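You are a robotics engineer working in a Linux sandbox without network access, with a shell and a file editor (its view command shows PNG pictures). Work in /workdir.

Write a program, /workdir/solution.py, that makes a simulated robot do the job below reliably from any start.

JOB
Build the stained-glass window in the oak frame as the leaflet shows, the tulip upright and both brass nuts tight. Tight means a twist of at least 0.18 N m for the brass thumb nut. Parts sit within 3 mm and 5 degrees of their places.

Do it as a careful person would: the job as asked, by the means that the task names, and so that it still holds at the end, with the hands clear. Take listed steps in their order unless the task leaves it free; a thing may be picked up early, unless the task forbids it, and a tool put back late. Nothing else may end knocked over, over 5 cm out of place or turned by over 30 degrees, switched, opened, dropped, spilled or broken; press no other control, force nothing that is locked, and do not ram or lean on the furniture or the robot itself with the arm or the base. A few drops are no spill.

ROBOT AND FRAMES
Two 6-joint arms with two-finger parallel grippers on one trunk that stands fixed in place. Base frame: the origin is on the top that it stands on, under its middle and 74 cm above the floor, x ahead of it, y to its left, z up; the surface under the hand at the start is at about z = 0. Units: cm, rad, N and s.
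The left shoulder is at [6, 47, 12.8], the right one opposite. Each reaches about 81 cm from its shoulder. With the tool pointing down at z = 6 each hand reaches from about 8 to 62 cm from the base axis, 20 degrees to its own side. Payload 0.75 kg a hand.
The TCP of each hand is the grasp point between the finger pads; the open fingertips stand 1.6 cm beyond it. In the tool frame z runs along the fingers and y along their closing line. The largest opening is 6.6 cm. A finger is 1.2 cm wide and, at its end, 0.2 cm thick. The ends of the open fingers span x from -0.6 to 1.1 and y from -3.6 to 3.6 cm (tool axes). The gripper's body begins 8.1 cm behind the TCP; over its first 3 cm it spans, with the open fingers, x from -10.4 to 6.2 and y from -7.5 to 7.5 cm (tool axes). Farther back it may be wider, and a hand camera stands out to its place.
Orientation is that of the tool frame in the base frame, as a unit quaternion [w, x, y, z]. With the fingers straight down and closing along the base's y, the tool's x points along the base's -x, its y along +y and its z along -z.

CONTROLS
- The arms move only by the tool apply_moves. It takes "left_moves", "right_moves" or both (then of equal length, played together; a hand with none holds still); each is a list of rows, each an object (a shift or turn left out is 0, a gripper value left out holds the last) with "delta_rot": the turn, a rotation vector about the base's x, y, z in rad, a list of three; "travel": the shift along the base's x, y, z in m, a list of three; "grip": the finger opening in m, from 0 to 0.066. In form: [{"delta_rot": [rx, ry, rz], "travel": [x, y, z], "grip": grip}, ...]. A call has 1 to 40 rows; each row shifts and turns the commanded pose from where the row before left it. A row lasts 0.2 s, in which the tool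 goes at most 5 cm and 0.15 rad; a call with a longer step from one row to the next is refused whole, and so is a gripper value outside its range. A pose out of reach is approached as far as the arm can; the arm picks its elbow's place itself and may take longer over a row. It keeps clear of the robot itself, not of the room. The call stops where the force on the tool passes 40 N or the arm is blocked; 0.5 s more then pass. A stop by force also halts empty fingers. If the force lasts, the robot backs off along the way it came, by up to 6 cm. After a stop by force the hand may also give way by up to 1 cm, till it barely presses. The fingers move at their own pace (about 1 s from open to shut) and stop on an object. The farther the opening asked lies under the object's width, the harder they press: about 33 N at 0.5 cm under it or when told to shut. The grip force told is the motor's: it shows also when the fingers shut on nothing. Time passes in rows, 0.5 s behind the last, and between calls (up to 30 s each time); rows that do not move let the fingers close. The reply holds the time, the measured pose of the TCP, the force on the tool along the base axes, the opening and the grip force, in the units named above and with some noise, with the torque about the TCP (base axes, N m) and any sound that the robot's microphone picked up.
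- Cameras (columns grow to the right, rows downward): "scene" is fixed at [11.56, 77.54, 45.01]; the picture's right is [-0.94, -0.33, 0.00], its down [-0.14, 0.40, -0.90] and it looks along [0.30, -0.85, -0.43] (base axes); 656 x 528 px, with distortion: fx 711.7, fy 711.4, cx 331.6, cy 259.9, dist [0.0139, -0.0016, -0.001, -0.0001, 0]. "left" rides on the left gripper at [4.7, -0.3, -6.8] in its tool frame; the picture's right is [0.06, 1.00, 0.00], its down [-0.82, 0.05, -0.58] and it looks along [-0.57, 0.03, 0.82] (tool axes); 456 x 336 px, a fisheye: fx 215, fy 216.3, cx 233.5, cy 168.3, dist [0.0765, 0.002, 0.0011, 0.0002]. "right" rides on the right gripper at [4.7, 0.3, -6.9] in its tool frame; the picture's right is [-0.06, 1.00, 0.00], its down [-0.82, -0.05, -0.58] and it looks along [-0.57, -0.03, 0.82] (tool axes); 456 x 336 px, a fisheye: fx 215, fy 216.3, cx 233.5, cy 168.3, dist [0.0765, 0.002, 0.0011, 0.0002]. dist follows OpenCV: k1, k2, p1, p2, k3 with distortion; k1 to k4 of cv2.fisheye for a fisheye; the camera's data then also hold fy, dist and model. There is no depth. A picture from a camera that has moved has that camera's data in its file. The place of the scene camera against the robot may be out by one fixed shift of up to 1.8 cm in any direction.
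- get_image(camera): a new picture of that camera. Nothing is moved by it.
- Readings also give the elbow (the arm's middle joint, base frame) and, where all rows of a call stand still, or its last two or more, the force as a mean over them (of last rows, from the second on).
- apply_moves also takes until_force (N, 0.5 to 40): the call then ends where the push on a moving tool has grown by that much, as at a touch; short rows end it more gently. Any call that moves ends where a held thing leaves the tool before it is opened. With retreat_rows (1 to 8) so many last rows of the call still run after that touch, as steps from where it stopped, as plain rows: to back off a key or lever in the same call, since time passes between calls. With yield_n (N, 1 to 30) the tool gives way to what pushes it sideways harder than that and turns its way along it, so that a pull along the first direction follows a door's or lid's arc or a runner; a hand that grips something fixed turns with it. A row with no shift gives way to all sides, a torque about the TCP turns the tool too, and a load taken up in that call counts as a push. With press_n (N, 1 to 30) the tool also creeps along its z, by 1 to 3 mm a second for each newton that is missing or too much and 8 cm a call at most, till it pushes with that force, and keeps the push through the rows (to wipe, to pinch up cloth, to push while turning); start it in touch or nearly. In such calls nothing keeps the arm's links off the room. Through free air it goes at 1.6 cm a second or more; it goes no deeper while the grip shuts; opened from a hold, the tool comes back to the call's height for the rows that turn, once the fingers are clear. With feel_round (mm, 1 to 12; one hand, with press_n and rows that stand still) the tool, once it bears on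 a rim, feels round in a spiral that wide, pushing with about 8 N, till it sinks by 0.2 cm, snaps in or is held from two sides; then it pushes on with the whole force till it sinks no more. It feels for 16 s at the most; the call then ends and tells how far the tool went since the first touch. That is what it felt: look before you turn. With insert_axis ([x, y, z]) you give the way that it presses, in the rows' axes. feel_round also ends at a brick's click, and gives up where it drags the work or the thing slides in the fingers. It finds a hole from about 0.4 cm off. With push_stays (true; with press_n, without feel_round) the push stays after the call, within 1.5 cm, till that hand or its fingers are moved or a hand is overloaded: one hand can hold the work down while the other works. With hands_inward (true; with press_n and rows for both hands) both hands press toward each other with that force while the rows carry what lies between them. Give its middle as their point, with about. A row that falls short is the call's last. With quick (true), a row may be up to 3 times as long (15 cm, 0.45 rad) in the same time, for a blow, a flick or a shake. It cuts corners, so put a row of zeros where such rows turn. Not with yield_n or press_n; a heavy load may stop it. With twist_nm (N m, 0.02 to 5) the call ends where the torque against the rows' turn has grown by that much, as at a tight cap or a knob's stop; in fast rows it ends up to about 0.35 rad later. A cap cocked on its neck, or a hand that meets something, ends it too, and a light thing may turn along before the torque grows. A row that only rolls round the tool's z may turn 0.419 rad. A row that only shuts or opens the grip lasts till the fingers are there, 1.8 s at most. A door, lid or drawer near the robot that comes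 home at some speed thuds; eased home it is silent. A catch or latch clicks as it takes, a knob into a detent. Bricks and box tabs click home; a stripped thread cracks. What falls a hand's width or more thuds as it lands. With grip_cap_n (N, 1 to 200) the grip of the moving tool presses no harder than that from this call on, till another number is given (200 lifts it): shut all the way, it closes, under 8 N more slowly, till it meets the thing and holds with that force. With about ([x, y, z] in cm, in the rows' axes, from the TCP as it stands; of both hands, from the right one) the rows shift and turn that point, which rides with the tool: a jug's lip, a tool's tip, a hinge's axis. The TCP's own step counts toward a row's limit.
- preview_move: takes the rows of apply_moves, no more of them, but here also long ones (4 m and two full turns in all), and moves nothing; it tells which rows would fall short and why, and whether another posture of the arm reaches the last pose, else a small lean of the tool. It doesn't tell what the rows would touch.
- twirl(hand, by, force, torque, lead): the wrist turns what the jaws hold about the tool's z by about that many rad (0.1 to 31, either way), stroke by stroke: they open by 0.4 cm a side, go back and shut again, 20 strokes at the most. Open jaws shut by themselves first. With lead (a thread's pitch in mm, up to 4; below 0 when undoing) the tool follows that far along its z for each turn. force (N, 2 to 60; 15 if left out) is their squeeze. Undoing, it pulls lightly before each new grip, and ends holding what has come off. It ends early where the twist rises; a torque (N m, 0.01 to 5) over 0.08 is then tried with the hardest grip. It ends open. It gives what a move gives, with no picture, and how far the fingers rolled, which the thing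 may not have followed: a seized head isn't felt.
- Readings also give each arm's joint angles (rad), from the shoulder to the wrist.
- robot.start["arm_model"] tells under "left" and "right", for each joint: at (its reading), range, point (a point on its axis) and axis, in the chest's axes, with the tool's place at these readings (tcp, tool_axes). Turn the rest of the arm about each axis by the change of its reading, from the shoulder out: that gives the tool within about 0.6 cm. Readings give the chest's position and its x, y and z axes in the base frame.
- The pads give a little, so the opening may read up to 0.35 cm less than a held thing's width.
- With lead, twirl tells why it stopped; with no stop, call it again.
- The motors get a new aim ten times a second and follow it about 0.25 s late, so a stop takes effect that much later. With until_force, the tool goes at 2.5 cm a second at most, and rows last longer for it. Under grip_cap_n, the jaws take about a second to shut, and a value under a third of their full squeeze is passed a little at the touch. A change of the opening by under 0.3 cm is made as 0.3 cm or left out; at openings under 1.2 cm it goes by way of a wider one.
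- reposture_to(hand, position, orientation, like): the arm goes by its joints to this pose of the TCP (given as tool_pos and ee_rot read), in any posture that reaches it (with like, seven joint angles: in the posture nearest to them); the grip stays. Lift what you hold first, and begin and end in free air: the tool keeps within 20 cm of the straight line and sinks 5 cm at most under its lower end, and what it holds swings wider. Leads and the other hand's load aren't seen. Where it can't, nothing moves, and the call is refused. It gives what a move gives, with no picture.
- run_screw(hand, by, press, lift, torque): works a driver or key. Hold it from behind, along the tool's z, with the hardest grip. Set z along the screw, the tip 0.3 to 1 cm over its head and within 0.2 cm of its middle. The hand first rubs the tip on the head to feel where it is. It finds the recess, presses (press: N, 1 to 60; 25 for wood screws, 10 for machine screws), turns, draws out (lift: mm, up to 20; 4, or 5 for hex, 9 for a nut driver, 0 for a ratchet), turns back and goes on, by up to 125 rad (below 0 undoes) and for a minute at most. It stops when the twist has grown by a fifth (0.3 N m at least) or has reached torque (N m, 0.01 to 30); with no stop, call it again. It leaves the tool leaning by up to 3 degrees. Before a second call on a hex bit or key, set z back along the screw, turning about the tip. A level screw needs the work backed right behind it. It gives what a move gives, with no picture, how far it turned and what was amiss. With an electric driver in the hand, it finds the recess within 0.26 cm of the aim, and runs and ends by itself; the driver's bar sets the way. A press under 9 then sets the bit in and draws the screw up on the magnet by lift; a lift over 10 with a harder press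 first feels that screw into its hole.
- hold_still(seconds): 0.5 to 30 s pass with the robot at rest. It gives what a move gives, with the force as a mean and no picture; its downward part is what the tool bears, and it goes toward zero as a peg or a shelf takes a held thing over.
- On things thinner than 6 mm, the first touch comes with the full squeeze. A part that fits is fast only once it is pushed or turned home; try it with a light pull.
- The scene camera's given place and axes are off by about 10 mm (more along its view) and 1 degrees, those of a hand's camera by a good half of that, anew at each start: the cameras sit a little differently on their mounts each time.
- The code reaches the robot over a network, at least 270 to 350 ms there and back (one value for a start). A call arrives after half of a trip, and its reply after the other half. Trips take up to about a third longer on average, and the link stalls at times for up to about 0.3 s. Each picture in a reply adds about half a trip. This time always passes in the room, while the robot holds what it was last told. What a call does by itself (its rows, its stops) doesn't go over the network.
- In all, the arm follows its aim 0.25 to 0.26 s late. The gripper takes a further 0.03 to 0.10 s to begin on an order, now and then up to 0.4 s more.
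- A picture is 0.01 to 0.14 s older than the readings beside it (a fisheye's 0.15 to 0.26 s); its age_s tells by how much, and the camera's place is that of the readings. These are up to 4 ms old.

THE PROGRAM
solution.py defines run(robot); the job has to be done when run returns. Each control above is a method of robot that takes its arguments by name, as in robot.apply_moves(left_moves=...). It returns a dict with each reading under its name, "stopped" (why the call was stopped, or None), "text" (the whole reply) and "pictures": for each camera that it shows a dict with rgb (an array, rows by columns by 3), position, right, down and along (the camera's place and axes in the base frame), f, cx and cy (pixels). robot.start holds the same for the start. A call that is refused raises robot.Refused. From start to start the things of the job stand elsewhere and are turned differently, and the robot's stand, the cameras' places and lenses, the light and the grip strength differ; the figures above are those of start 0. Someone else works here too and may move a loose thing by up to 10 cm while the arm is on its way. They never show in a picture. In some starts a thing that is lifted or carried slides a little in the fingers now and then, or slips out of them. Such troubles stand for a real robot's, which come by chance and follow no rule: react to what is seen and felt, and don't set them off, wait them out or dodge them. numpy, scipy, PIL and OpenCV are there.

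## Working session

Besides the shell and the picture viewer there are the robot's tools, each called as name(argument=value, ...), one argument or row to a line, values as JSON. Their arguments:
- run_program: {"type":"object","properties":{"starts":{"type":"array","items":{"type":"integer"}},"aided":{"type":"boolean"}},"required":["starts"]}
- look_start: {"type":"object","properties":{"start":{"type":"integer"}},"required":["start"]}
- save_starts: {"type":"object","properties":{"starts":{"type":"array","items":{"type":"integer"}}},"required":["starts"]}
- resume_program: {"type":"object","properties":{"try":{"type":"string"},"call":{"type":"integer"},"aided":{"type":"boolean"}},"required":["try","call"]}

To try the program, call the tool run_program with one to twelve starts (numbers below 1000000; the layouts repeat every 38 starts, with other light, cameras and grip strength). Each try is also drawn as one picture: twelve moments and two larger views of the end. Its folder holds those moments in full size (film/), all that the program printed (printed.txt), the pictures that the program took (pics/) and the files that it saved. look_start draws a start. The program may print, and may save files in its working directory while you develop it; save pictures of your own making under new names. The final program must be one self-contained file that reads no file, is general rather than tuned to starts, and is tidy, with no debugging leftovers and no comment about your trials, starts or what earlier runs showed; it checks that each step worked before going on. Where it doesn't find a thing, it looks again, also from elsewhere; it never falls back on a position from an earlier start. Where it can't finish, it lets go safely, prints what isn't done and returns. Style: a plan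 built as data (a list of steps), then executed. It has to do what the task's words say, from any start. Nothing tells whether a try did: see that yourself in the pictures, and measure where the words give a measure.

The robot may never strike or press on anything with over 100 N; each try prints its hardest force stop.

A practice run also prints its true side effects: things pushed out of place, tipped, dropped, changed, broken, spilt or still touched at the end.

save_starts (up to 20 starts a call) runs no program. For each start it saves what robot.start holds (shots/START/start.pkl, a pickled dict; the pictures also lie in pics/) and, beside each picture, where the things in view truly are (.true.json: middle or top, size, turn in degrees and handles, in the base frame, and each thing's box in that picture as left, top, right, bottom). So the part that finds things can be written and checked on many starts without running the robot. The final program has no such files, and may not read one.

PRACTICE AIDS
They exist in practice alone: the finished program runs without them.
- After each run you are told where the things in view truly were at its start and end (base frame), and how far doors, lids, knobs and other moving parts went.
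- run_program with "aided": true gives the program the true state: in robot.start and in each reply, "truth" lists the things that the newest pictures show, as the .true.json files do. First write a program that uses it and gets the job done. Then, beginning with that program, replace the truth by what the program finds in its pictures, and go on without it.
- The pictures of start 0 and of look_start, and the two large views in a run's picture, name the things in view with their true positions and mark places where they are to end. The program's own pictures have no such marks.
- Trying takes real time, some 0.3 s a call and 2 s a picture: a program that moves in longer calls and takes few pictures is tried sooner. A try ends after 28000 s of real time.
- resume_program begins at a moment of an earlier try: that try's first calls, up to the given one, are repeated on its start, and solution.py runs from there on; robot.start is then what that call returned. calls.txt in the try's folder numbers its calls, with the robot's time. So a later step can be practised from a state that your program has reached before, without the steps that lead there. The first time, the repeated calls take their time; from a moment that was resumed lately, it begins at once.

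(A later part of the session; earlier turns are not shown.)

View /workdir/tmp/s.png

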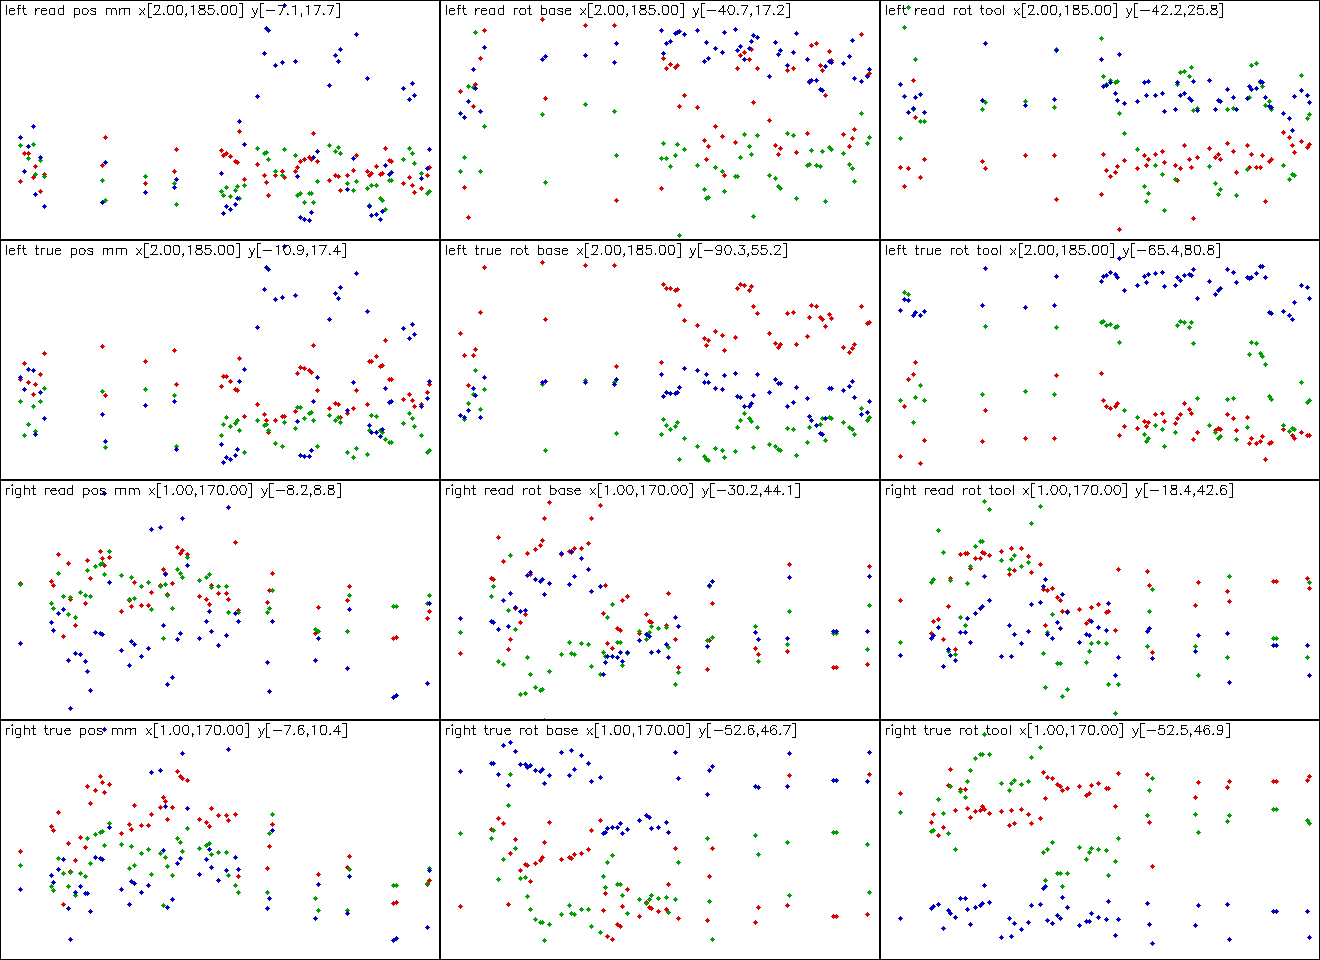

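```bash
cd /workdir && ls -la src dev && wc -l src/*.py
```

```text
dev:
total 208
drwxr-xr-x 3 agent agent 4096 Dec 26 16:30 .
drwxr-xr-x 9 agent agent 4096 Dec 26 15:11 ..
drwxr-xr-x 2 agent agent 4096 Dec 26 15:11 __pycache__
-rw-r--r-- 1 agent agent  687 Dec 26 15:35 b1.py
-rw-r--r-- 1 agent agent 1622 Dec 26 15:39 b2.py
-rw-r--r-- 1 agent agent 2182 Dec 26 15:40 b3.py
-rw-r--r-- 1 agent agent 2664 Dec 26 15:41 b4.py
-rw-r--r-- 1 agent agent  307 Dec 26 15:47 build.py
-rw-r--r-- 1 agent agent 2359 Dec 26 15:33 bundle.py
-rw-r--r-- 1 agent agent 1738 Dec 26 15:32 cal1.py
-rw-r--r-- 1 agent agent 1595 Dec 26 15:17 carve.py
-rw-r--r-- 1 agent agent  793 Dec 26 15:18 carve2.py
-rw-r--r-- 1 agent agent 3047 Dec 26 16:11 ck.py
-rw-r--r-- 1 agent agent 1090 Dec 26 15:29 col.py
-rw-r--r-- 1 agent agent 1594 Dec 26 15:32 core.py
-rw-r--r-- 1 agent agent  185 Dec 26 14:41 crop.py
-rw-r--r-- 1 agent agent 1620 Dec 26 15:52 d1.py
-rw-r--r-- 1 agent agent  193 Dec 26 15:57 d2.py
-rw-r--r-- 1 agent agent  959 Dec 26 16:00 d3.py
-rw-r--r-- 1 agent agent  331 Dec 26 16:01 d4.py
-rw-r--r-- 1 agent agent 1049 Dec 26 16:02 d5.py
-rw-r--r-- 1 agent agent  482 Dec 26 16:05 d6.py
-rw-r--r-- 1 agent agent 4396 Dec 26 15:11 ex.py
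-rw-r--r-- 1 agent agent  729 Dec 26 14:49 f1.py
-rw-r--r-- 1 agent agent 2782 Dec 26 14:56 f2.py
-rw-r--r-- 1 agent agent 1268 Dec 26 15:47 fake.py
-rw-r--r-- 1 agent agent  749 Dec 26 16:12 fk.py
-rw-r--r-- 1 agent agent  496 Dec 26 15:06 fr1.py
-rw-r--r-- 1 agent agent  884 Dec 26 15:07 fr2.py
-rw-r--r-- 1 agent agent  484 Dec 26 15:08 fr3.py
-rw-r--r-- 1 agent agent 1913 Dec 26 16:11 h_1.py
-rw-r--r-- 1 agent agent 1040 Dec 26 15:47 h_survey.py
-rw-r--r-- 1 agent agent 2616 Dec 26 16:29 id1.py
-rw-r--r-- 1 agent agent  840 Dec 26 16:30 id2.py
-rw-r--r-- 1 agent agent 1957 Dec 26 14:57 lay.py
-rw-r--r-- 1 agent agent 2563 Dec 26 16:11 lay2.py
-rw-r--r-- 1 agent agent  548 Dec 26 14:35 mont.py
-rw-r--r-- 1 agent agent 1107 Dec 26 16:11 ov.py
-rw-r--r-- 1 agent agent 1526 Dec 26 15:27 pv.py
-rw-r--r-- 1 agent agent  756 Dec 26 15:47 rec.py
-rw-r--r-- 1 agent agent  576 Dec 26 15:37 reg.py
-rw-r--r-- 1 agent agent 1771 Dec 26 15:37 reg2.py
-rw-r--r-- 1 agent agent  884 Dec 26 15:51 replay.py
-rw-r--r-- 1 agent agent  678 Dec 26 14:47 sheet.py
-rw-r--r-- 1 agent agent  634 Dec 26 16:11 t.py
-rw-r--r-- 1 agent agent  969 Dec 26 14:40 tr.py
-rw-r--r-- 1 agent agent 5630 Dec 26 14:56 vis0.py
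-rw-r--r-- 1 agent agent 1090 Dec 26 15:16 walls.py
-rw-r--r-- 1 agent agent 4021 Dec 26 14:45 xl.py
-rw-r--r-- 1 agent agent  730 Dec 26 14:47 zoom.py

src:
total 120
drwxr-xr-x 2 agent agent  4096 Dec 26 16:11 .
drwxr-xr-x 9 agent agent  4096 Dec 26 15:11 ..
-rw-r--r-- 1 agent agent  2808 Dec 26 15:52 10_geometry.py
-rw-r--r-- 1 agent agent  9735 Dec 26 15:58 20_shapes.py
-rw-r--r-- 1 agent agent  3249 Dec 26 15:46 25_arm.py
-rw-r--r-- 1 agent agent 15655 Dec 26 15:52 30_vision.py
-rw-r--r-- 1 agent agent  3828 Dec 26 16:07 35_kinds.py
-rw-r--r-- 1 agent agent  7245 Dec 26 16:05 40_world.py
-rw-r--r-- 1 agent agent  5979 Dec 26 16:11 45_clear.py
-rw-r--r-- 1 agent agent  5218 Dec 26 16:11 50_motion.py
-rw-r--r-- 1 agent agent 12860 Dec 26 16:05 55_eyes.py
-rw-r--r-- 1 agent agent  5043 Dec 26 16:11 57_survey.py
-rw-r--r-- 1 agent agent  7673 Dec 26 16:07 60_plan.py
-rw-r--r-- 1 agent agent  8948 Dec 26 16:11 70_work.py
-rw-r--r-- 1 agent agent  1207 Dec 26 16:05 90_run.py
   98 src/10_geometry.py
  193 src/20_shapes.py
   66 src/25_arm.py
  293 src/30_vision.py
   69 src/35_kinds.py
  164 src/40_world.py
  113 src/45_clear.py
  105 src/50_motion.py
  231 src/55_eyes.py
   97 src/57_survey.py
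  131 src/60_plan.py
  181 src/70_work.py
   23 src/90_run.py
 1764 total
```

```bash
cd /workdir && cat src/00*.py src/10_geometry.py src/20_shapes.py src/25_arm.py 2>/dev/null
```

```text
"""Builds the stained-glass window with two arms and their hand cameras.

Every thing is a model of convex solids whose edges are fitted to the pictures. One Kalman filter
keeps the things' poses together with the arms' own errors, so that a held part is known against
the frame far better than the readings tell. Units are cm, rad and N; a pose is a 4 x 4 matrix and
a twist is (shift, rotation vector).
"""
import contextlib
import functools
import itertools
from collections import namedtuple

import cv2
import numpy as np
from scipy.linalg import block_diag
from scipy.optimize import linear_sum_assignment
from scipy.spatial import ConvexHull
from scipy.spatial.transform import Rotation

cv2.setNumThreads(1)
RANDOM = np.random.default_rng(1)
DEG = np.pi / 180
X, Y, Z = np.eye(3)


class Trouble(Exception):
    """A step did not work out."""


# ---------------------------------------------------------------- geometry

def pose(axes=np.eye(3), at=(0, 0, 0)):
    result = np.eye(4)
    result[:3, :3], result[:3, 3] = axes, at
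    return result


def shift(x=0.0, y=0.0, z=0.0):
    return pose(at=(x, y, z))


def turn(axis, angle):
    return pose(cv2.Rodrigues(np.asarray(axis, float) * angle)[0])


def poses(axes, at):
    """Many poses, from rows of axes and of places."""
    result = np.tile(np.eye(4), (len(at), 1, 1))
    result[:, :3, :3], result[:, :3, 3] = axes, at
    return result


def invert(a):
    result = a.copy()
    result[..., :3, :3] = a[..., :3, :3].swapaxes(-1, -2)
    result[..., :3, 3:] = -result[..., :3, :3] @ a[..., :3, 3:]
    return result


def carry(a, points):
    """Points moved by a pose; by many poses, a row of points for each."""
    return points @ a[..., :3, :3].swapaxes(-1, -2) + (a[:3, 3] if a.ndim == 2 else a[:, None, :3, 3])


def twisted(twist):
    return pose(turn(twist[3:], 1.0)[:3, :3], twist[:3])


def twist_of(a):
    return np.r_[a[:3, 3], Rotation.from_matrix(a[:3, :3]).as_rotvec()]


def adjoint(a):
    """Maps a twist in the frame `a` to the frame that `a` is given in."""
    result = np.zeros((6, 6))
    result[:3, :3] = result[3:, 3:] = a[:3, :3]
    result[:3, 3:] = np.cross(a[:3, 3], a[:3, :3].T).T
    return result


def blend(a, b, share):
    """The pose at that share of the straight way from a to b."""
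    spin = twist_of(b @ invert(a))[3:]
    return pose(turn(spin, share)[:3, :3] @ a[:3, :3], a[:3, 3] + share * (b[:3, 3] - a[:3, 3]))


def norm(vectors):
    return np.sqrt(np.einsum('...i,...i', vectors, vectors))


def unit(vectors):
    vectors = np.asarray(vectors, float)
    return vectors / (norm(vectors)[..., None] + 1e-12)


def spread(*sigmas):
    """Covariance of a twist from its six deviations, in cm and degrees."""
    return np.diag((np.array(sigmas, float) * [1, 1, 1, DEG, DEG, DEG]) ** 2)


# ---------------------------------------------------------------- shapes

TABLE, OAK, PLY, LEAD, BRASS, BLACK, PAPER, GLASS, ANY = range(9)
Solid = namedtuple('Solid', 'corners material face_material round', defaults=(None, False))


def box(xs, ys, zs, material, face_material=None):
    """A box between these bounds; one number stands for plus and minus that."""
    spans = [(-s, s) if np.isscalar(s) else s for s in (xs, ys, zs)]
    return Solid(np.array(list(itertools.product(*spans)), float), material, face_material)


def lathe(rings, material, x=0.0, sides=20):
    """A round solid through rings of (radius, height)."""
    angles = np.arange(sides) * 2 * np.pi / sides
    corners = [(x + r * np.cos(a), r * np.sin(a), z) for r, z in rings for a in angles]
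    return Solid(np.array(corners), material, None, True)


def mirrored(solids, axis):
    return solids + [s._replace(corners=s.corners * (1 - 2 * axis)) for s in solids]


class Shape:
    """A union of convex solids, with points along its edges for fitting it and for keeping clear of it."""

    def __init__(self, solids, step=0.15):
        planes, paint, self.first, edges = [], [], [], []
        for solid in solids:
            hull = ConvexHull(solid.corners)
            own = np.unique(hull.equations.round(6) + 0.0, axis=0)
            self.first.append(len(planes))
            planes += list(own)
            faced = solid.face_material is not None
            paint += [solid.face_material if faced and abs(p[1]) > 0.9 else solid.material for p in own]
            for i, neighbours in enumerate(hull.neighbors):
                for k, j in enumerate(neighbours):
                    sides = hull.equations[[i, j], :3]
                    if i < j and sides[0] @ sides[1] < 0.9999:
                        edges.append((solid.corners[np.delete(hull.simplices[i], k)], sides, solid.round))
        self.solids, self.planes, self.paint = solids, np.array(planes, np.float32), np.array(paint)
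        self.corners = np.unique(np.concatenate([s.corners for s in solids]), axis=0)
        self.bounds = np.array([self.corners.min(0), self.corners.max(0)])
        self.middle, self.half = self.bounds.mean(0), np.ptp(self.bounds, axis=0) / 2
        self._sample(edges, step)
        self.rim = np.r_[self.corners, self.points[self.spacing >= 4 * step]]

    def _sample(self, edges, step):
        rows = []
        for number, ((a, b), sides, is_round) in enumerate(edges):
            count = max(1, round(norm(b - a) / step))
            k = np.arange(count)
            away = np.abs(k - count // 2)
            level = np.where(away == 0, 2 * count, away & -away)
            fixed = np.r_[unit(b - a), sides.ravel(), number, is_round, sides[0] @ sides[1] > 0.85]
            rows.append(np.c_[a + ((k + 0.5) / count)[:, None] * (b - a), np.tile(fixed, (count, 1)), level])
        rows = np.concatenate(rows)
        filled = sum((self.distance(rows[:, :3] + 0.01 * (i * rows[:, 6:9] + j * rows[:, 9:12])) < -1e-4).astype(int)
                     for i, j in ((1, -1), (-1, 1), (1, 1)))
        rows = rows[np.where(rows[:, 13] > 0, filled < 3, filled % 2 == 0) | (rows[:, 14] > 0) & (filled < 3)]
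        self.points, self.tangents, self.sides = rows[:, :3], rows[:, 3:6], rows[:, 6:12].reshape(-1, 2, 3)
        self.edge, self.soft, self.spacing = rows[:, 12].astype(int), rows[:, 14] > 0, rows[:, 15] * step

    def rough_distance(self, points):
        return norm(np.maximum(np.abs(points - self.middle) - self.half, 0))

    def distance(self, points):
        """How far points lie outside it; near an edge somewhat less than that."""
        heights = self.planes[:, :3] @ points.T.astype(np.float32) + self.planes[:, 3:]
        return np.min([part.max(0) for part in np.split(heights, self.first[1:])], 0)

    def gaps(self, points, cap, radii=0.0):
        """For each row of points, or of balls, the least distance from it, up to `cap`."""
        rough = self.rough_distance(points)
        near = rough - radii < cap
        if near.any():
            rough[near] = np.maximum(self.distance(points[near]), np.where(rough[near] > 0, rough[near], -np.inf))
        return np.minimum((rough - radii).min(1), cap)

    def overlap(self, place, others):
        """The share of its edges that lie inside other shapes."""
        points = carry(place, self.rim)
        return sum(np.mean(shape.distance(carry(invert(at), points)) < -0.12) for shape, at in others)

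    def cast(self, origin, rays, depth):
        """For the rays that meet it nearer than `depth`: their indices, depths and planes."""
        ends = (self.bounds - origin)[:, None] / np.where(np.abs(rays) < 1e-9, 1e-9, rays)
        near, far = ends.min(0).max(1), ends.max(0).min(1)
        which = np.flatnonzero((near < far) & (far > 0) & (near < depth))
        if not len(which):
            return which, which, which
        slope = self.planes[:, :3] @ rays[which].T.astype(np.float32)
        slope[slope == 0] = 1e-9
        cut = -(self.planes[:, :3] @ origin + self.planes[:, 3]).astype(np.float32)[:, None] / slope
        inward = np.where(slope < 0, cut, -np.inf)
        enter = np.maximum.reduceat(inward, self.first)
        leave = np.minimum.reduceat(np.where(slope > 0, cut, np.inf), self.first)
        hit = np.where((enter < leave) & (enter > 0), enter, np.inf).min(0)
        met = hit < depth[which]
        return which[met], hit[met], (inward[:, met] == hit[met]).argmax(0)


BASE_TOP, POST_TOP, STUD_TOP = 3.27, 19.25, 21.9
SOCKET_U, SOCKET_FLOOR, STUD_U = 3.22, 0.8, 10.5
PANE_WIDTH, PANE_HEIGHT, LONG_LENGTH, WEB = 6.0, 7.6, 18.4, 0.3
RAIL_HEIGHT, RAIL_LIP, BOARD_TOP = 1.4, 0.5, 0.8
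RACK_PLACES = tuple(itertools.product((-4.3, 4.3), (-8.5, 0.0, 8.5)))
HOLDER_PLACES = ((-5.22, 10.26), (0.7, 10.26))
FINGERTIP, WIDEST = 1.6, 6.6


def frame_solids():
    """The oak frame: x runs along the window, y across it."""
    base, post = (0.53, BASE_TOP), (BASE_TOP, POST_TOP)
    half = [box((SOCKET_U + 0.63, 13.03), 0.46, base, OAK), box((9.53, 11.43), 1.075, post, OAK),
            *mirrored([box((9.1, 9.53), (0.27, 1.075), post, OAK)], Y),
            lathe([(0.275, POST_TOP), (0.275, STUD_TOP - 0.15), (0.15, STUD_TOP)], BRASS, STUD_U, 12)]
    return [box(13.5, 4.8, (0, base[0]), BLACK), box(SOCKET_U - 0.63, 0.46, base, OAK),
            *mirrored([box(13.03, (0.46, 4.3), base, OAK)], Y), *mirrored(half, X)]


def long_solids():
    """A long strip, from its foot up; the grooves open along x."""
    return [box(WEB / 2, 0.3, (0, LONG_LENGTH), LEAD), *mirrored([box(0.6, (0.3, 0.45), (0, LONG_LENGTH), LEAD)], Y)]


def short_solids():
    """A short strip about its middle, along x; the grooves open along z."""
    return [box(2.51, 0.3, WEB / 2, LEAD), *mirrored([box(2.51, (0.3, 0.45), 0.6, LEAD)], Y),
            *mirrored([box((2.51, 3.0), 0.185, 0.3, LEAD)], X)]


def pane_solids():
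    return [box(PANE_WIDTH / 2, 0.2, (0, PANE_HEIGHT), GLASS, ANY)]


def rail_solids():
    """The top rail, from the face that rests on the posts."""
    return [box(11.8, 1.2, (0, RAIL_HEIGHT), OAK), *mirrored([box(8.78, (0.57, 1.2), (-RAIL_LIP, 0), OAK)], Y),
            *mirrored([lathe([(0.373, -0.012), (0.373, RAIL_HEIGHT + 0.012)], BLACK, STUD_U, 12)], X)]


def nut_solids():
    return [lathe([(1.28, 0), (1.28, 1.22)], BRASS), lathe([(0.79, 1.22), (0.4, 1.75)], BRASS, sides=12),
            lathe([(0.4, 1.75), (0.75, 2.05), (0.08, 3.0)], BRASS, sides=12)]


def rack_solids():
    """The pane rack: three slots along x."""
    ribs = [box(7.65, (row + side * 0.25, row + side * 1.03), (BOARD_TOP, 2.0), PLY)
            for _, row in RACK_PLACES[:3] for side in (-1, 1)]
    return [box(8.0, 11.0, (0, BOARD_TOP), PLY)] + ribs


def board_solids():
    """The strip board with the block that holds the long strips."""
    ribs = [box((-6.0, -1.05), (y - 0.19, y + 0.19), (BOARD_TOP, 2.0), PLY) for y in (-10.03, -5.52, -1.01)]
    return [box(8.0, 12.5, (0, BOARD_TOP), PLY), box((-7.52, 2.98), (8.52, 12.0), (BOARD_TOP, 3.8), PLY)] + ribs


def leaflet_solids():
    """The leaflet leans back from its foot at -y."""
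    side = ((-9.6, 0), (-9.3, 0), (9.4, 26.5), (9.7, 26.3))
    return [Solid(np.array([(x, y, z) for x in (-21, 21) for y, z in side], float), PAPER)]


def finger_solids(opening):
    """The two fingers in the tool's axes: for each the blade and its root."""
    tip = [(x, y, 1.53) for x in (-0.145, 0.86) for y in (0.06, 0.23)]
    waist = [(x, y, -2.47) for x in (-1.56, 1.65) for y in (0.44, 2.02)]
    root = [(x, y, z) for x, z, inner in ((-3.1, -6.8, 0.85), (3.1, -6.8, 0.5), (2.9, -3.9, 0.4)) for y in (inner, 2.9)]
    return mirrored([Solid(np.array(part) + Y * opening / 2, BLACK) for part in (tip + waist, waist + root)], Y)


@functools.lru_cache(40)
def finger_shape(opening):
    return Shape(finger_solids(opening))


@functools.lru_cache(40)
def hand_shape(opening):
    """The whole gripper, its body a little too large, for keeping clear."""
    tip = [(x, y, FINGERTIP) for x in (-0.3, 0.97) for y in (0.0, 0.25)]
    waist = [(x, y, -2.5) for x in (-1.9, 1.9) for y in (0.25, 2.1)]
    root = [(x, y, z) for x, z in ((-3.2, -7), (3.2, -7), (3.1, -3.9), (-2.9, -4.4)) for y in (0.35, 3.0)]
    fingers = [Solid(np.array(part) + Y * opening / 2, BLACK) for part in (tip + waist, waist + root)]
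    bracket = ((-10.2, -8.6), (-11.5, -11.4), (-7.5, -15.5), (-3.5, -17.5), (-3.5, -12.5), (-7.5, -8.9))
    return Shape(mirrored(fingers, Y) + [
        box(3.4, 7.8, (-10.3, -6.7), BLACK), box((3.4, 6.5), 1.6, (-9.6, -6.4), BLACK),
        box((-4.1, 3.0), 3.5, (-17.5, -10.3), BLACK),
        Solid(np.array([(x, y, z) for x, z in bracket for y in (-3.3, 3.3)]), BLACK)], 0.5)


# ---------------------------------------------------------------- the arms' geometry

SHOULDERS = {'left': np.array([6.0, 47.0, 12.79]), 'right': np.array([6.0, -47.0, 12.79])}
UPPER_ARM, ELBOW_ANGLE, FOREARM, HAND = 30.594, 0.1974, 30.0, 19.98
JOINT_AXES = (2, 1, 1, 2, 1, 2)
JOINT_PLACES = np.array([(0, 0, 0), (0, 0, 0), (UPPER_ARM * np.sin(ELBOW_ANGLE), 0, UPPER_ARM * np.cos(ELBOW_ANGLE)),
                         (0, 0, FOREARM), (0, 0, 0), (0, 0, HAND)])
WAIST, UPPER, FORE, ROLL, WRIST, TOOL = range(6)


def joint_limits(side):
    """The range that is used; toward the middle the waist ends where the arm would meet the trunk."""
    waist = (-1.31, 0.9) if side == 'left' else (-0.9, 1.31)
    return np.array([waist, (-1.3, 1.18), (0.36, 2.8), (-2.98, 2.98), (0.25, 2.14), (-2.98, 2.98)]).T


def link_poses(side, joints):
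    """The six links' poses for rows of joint angles; the last is the tool's."""
    joints = np.atleast_2d(joints)
    steps = np.tile(np.eye(4), (6, len(joints), 1, 1))
    for step, axis, angles, place in zip(steps, JOINT_AXES, joints.T, JOINT_PLACES):
        i, j = (axis + 1) % 3, (axis + 2) % 3
        step[:, i, i] = step[:, j, j] = np.cos(angles)
        step[:, j, i], step[:, i, j], step[:, :3, 3] = np.sin(angles), -np.sin(angles), place
    steps[0, :, :3, 3] = SHOULDERS[side]
    return np.stack(list(itertools.accumulate(steps, np.matmul)), 1)


def tool_pose(side, joints):
    return link_poses(side, joints)[0, TOOL]


def solve_joints(side, tools):
    """Joint angles for tool poses, elbow up and wrist bent forward; they may lie beyond the limits."""
    wrist = tools[..., :3, 3] - HAND * tools[..., :3, 2] - SHOULDERS[side]
    waist, out = np.arctan2(wrist[..., 1], wrist[..., 0]), np.hypot(wrist[..., 0], wrist[..., 1])
    bend = np.arccos(np.clip((norm(wrist) ** 2 - UPPER_ARM ** 2 - FOREARM ** 2) / (2 * UPPER_ARM * FOREARM), -1, 1))
    lean = np.arctan2(out, wrist[..., 2]) - np.arctan2(FOREARM * np.sin(bend), UPPER_ARM + FOREARM * np.cos(bend))
    cw, sw, cp, sp = np.cos(waist), np.sin(waist), np.cos(lean + bend), np.sin(lean + bend)
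    forearm = np.stack([cw * cp, sw * cp, -sp, -sw, cw, 0 * cw, cw * sp, sw * sp, cp], -1).reshape(*cw.shape, 3, 3)
    rest = forearm @ tools[..., :3, :3]
    return np.stack([waist, lean - ELBOW_ANGLE, bend + ELBOW_ANGLE, np.arctan2(rest[..., 1, 2], rest[..., 0, 2]),
                     np.arccos(rest[..., 2, 2].clip(-1, 1)), np.arctan2(rest[..., 2, 1], -rest[..., 2, 0])], -1)


def joint_room(side, joints):
    """How far the joints are from their nearest limit."""
    low, high = joint_limits(side)
    return np.minimum(joints - low, high - joints).min(-1)


def joint_twists(links):
    """The twist, in the base frame, that each joint gives the tool per rad."""
    axes = np.array([link[:3, axis] for link, axis in zip(links, JOINT_AXES)])
    return np.c_[np.cross(links[:, :3, 3], axes), axes].T


def tool_reading(side, reply):
    return pose(Rotation.from_quat(np.roll(reply[side + '_ee_rot'], -1)).as_matrix(), reply[side + '_tool_pos'])


def camera_pose(picture):
    left, _, right = np.linalg.svd(np.array([picture['right'], picture['down'], picture['along']]).T)
    return pose(left @ right, picture['position'])
```

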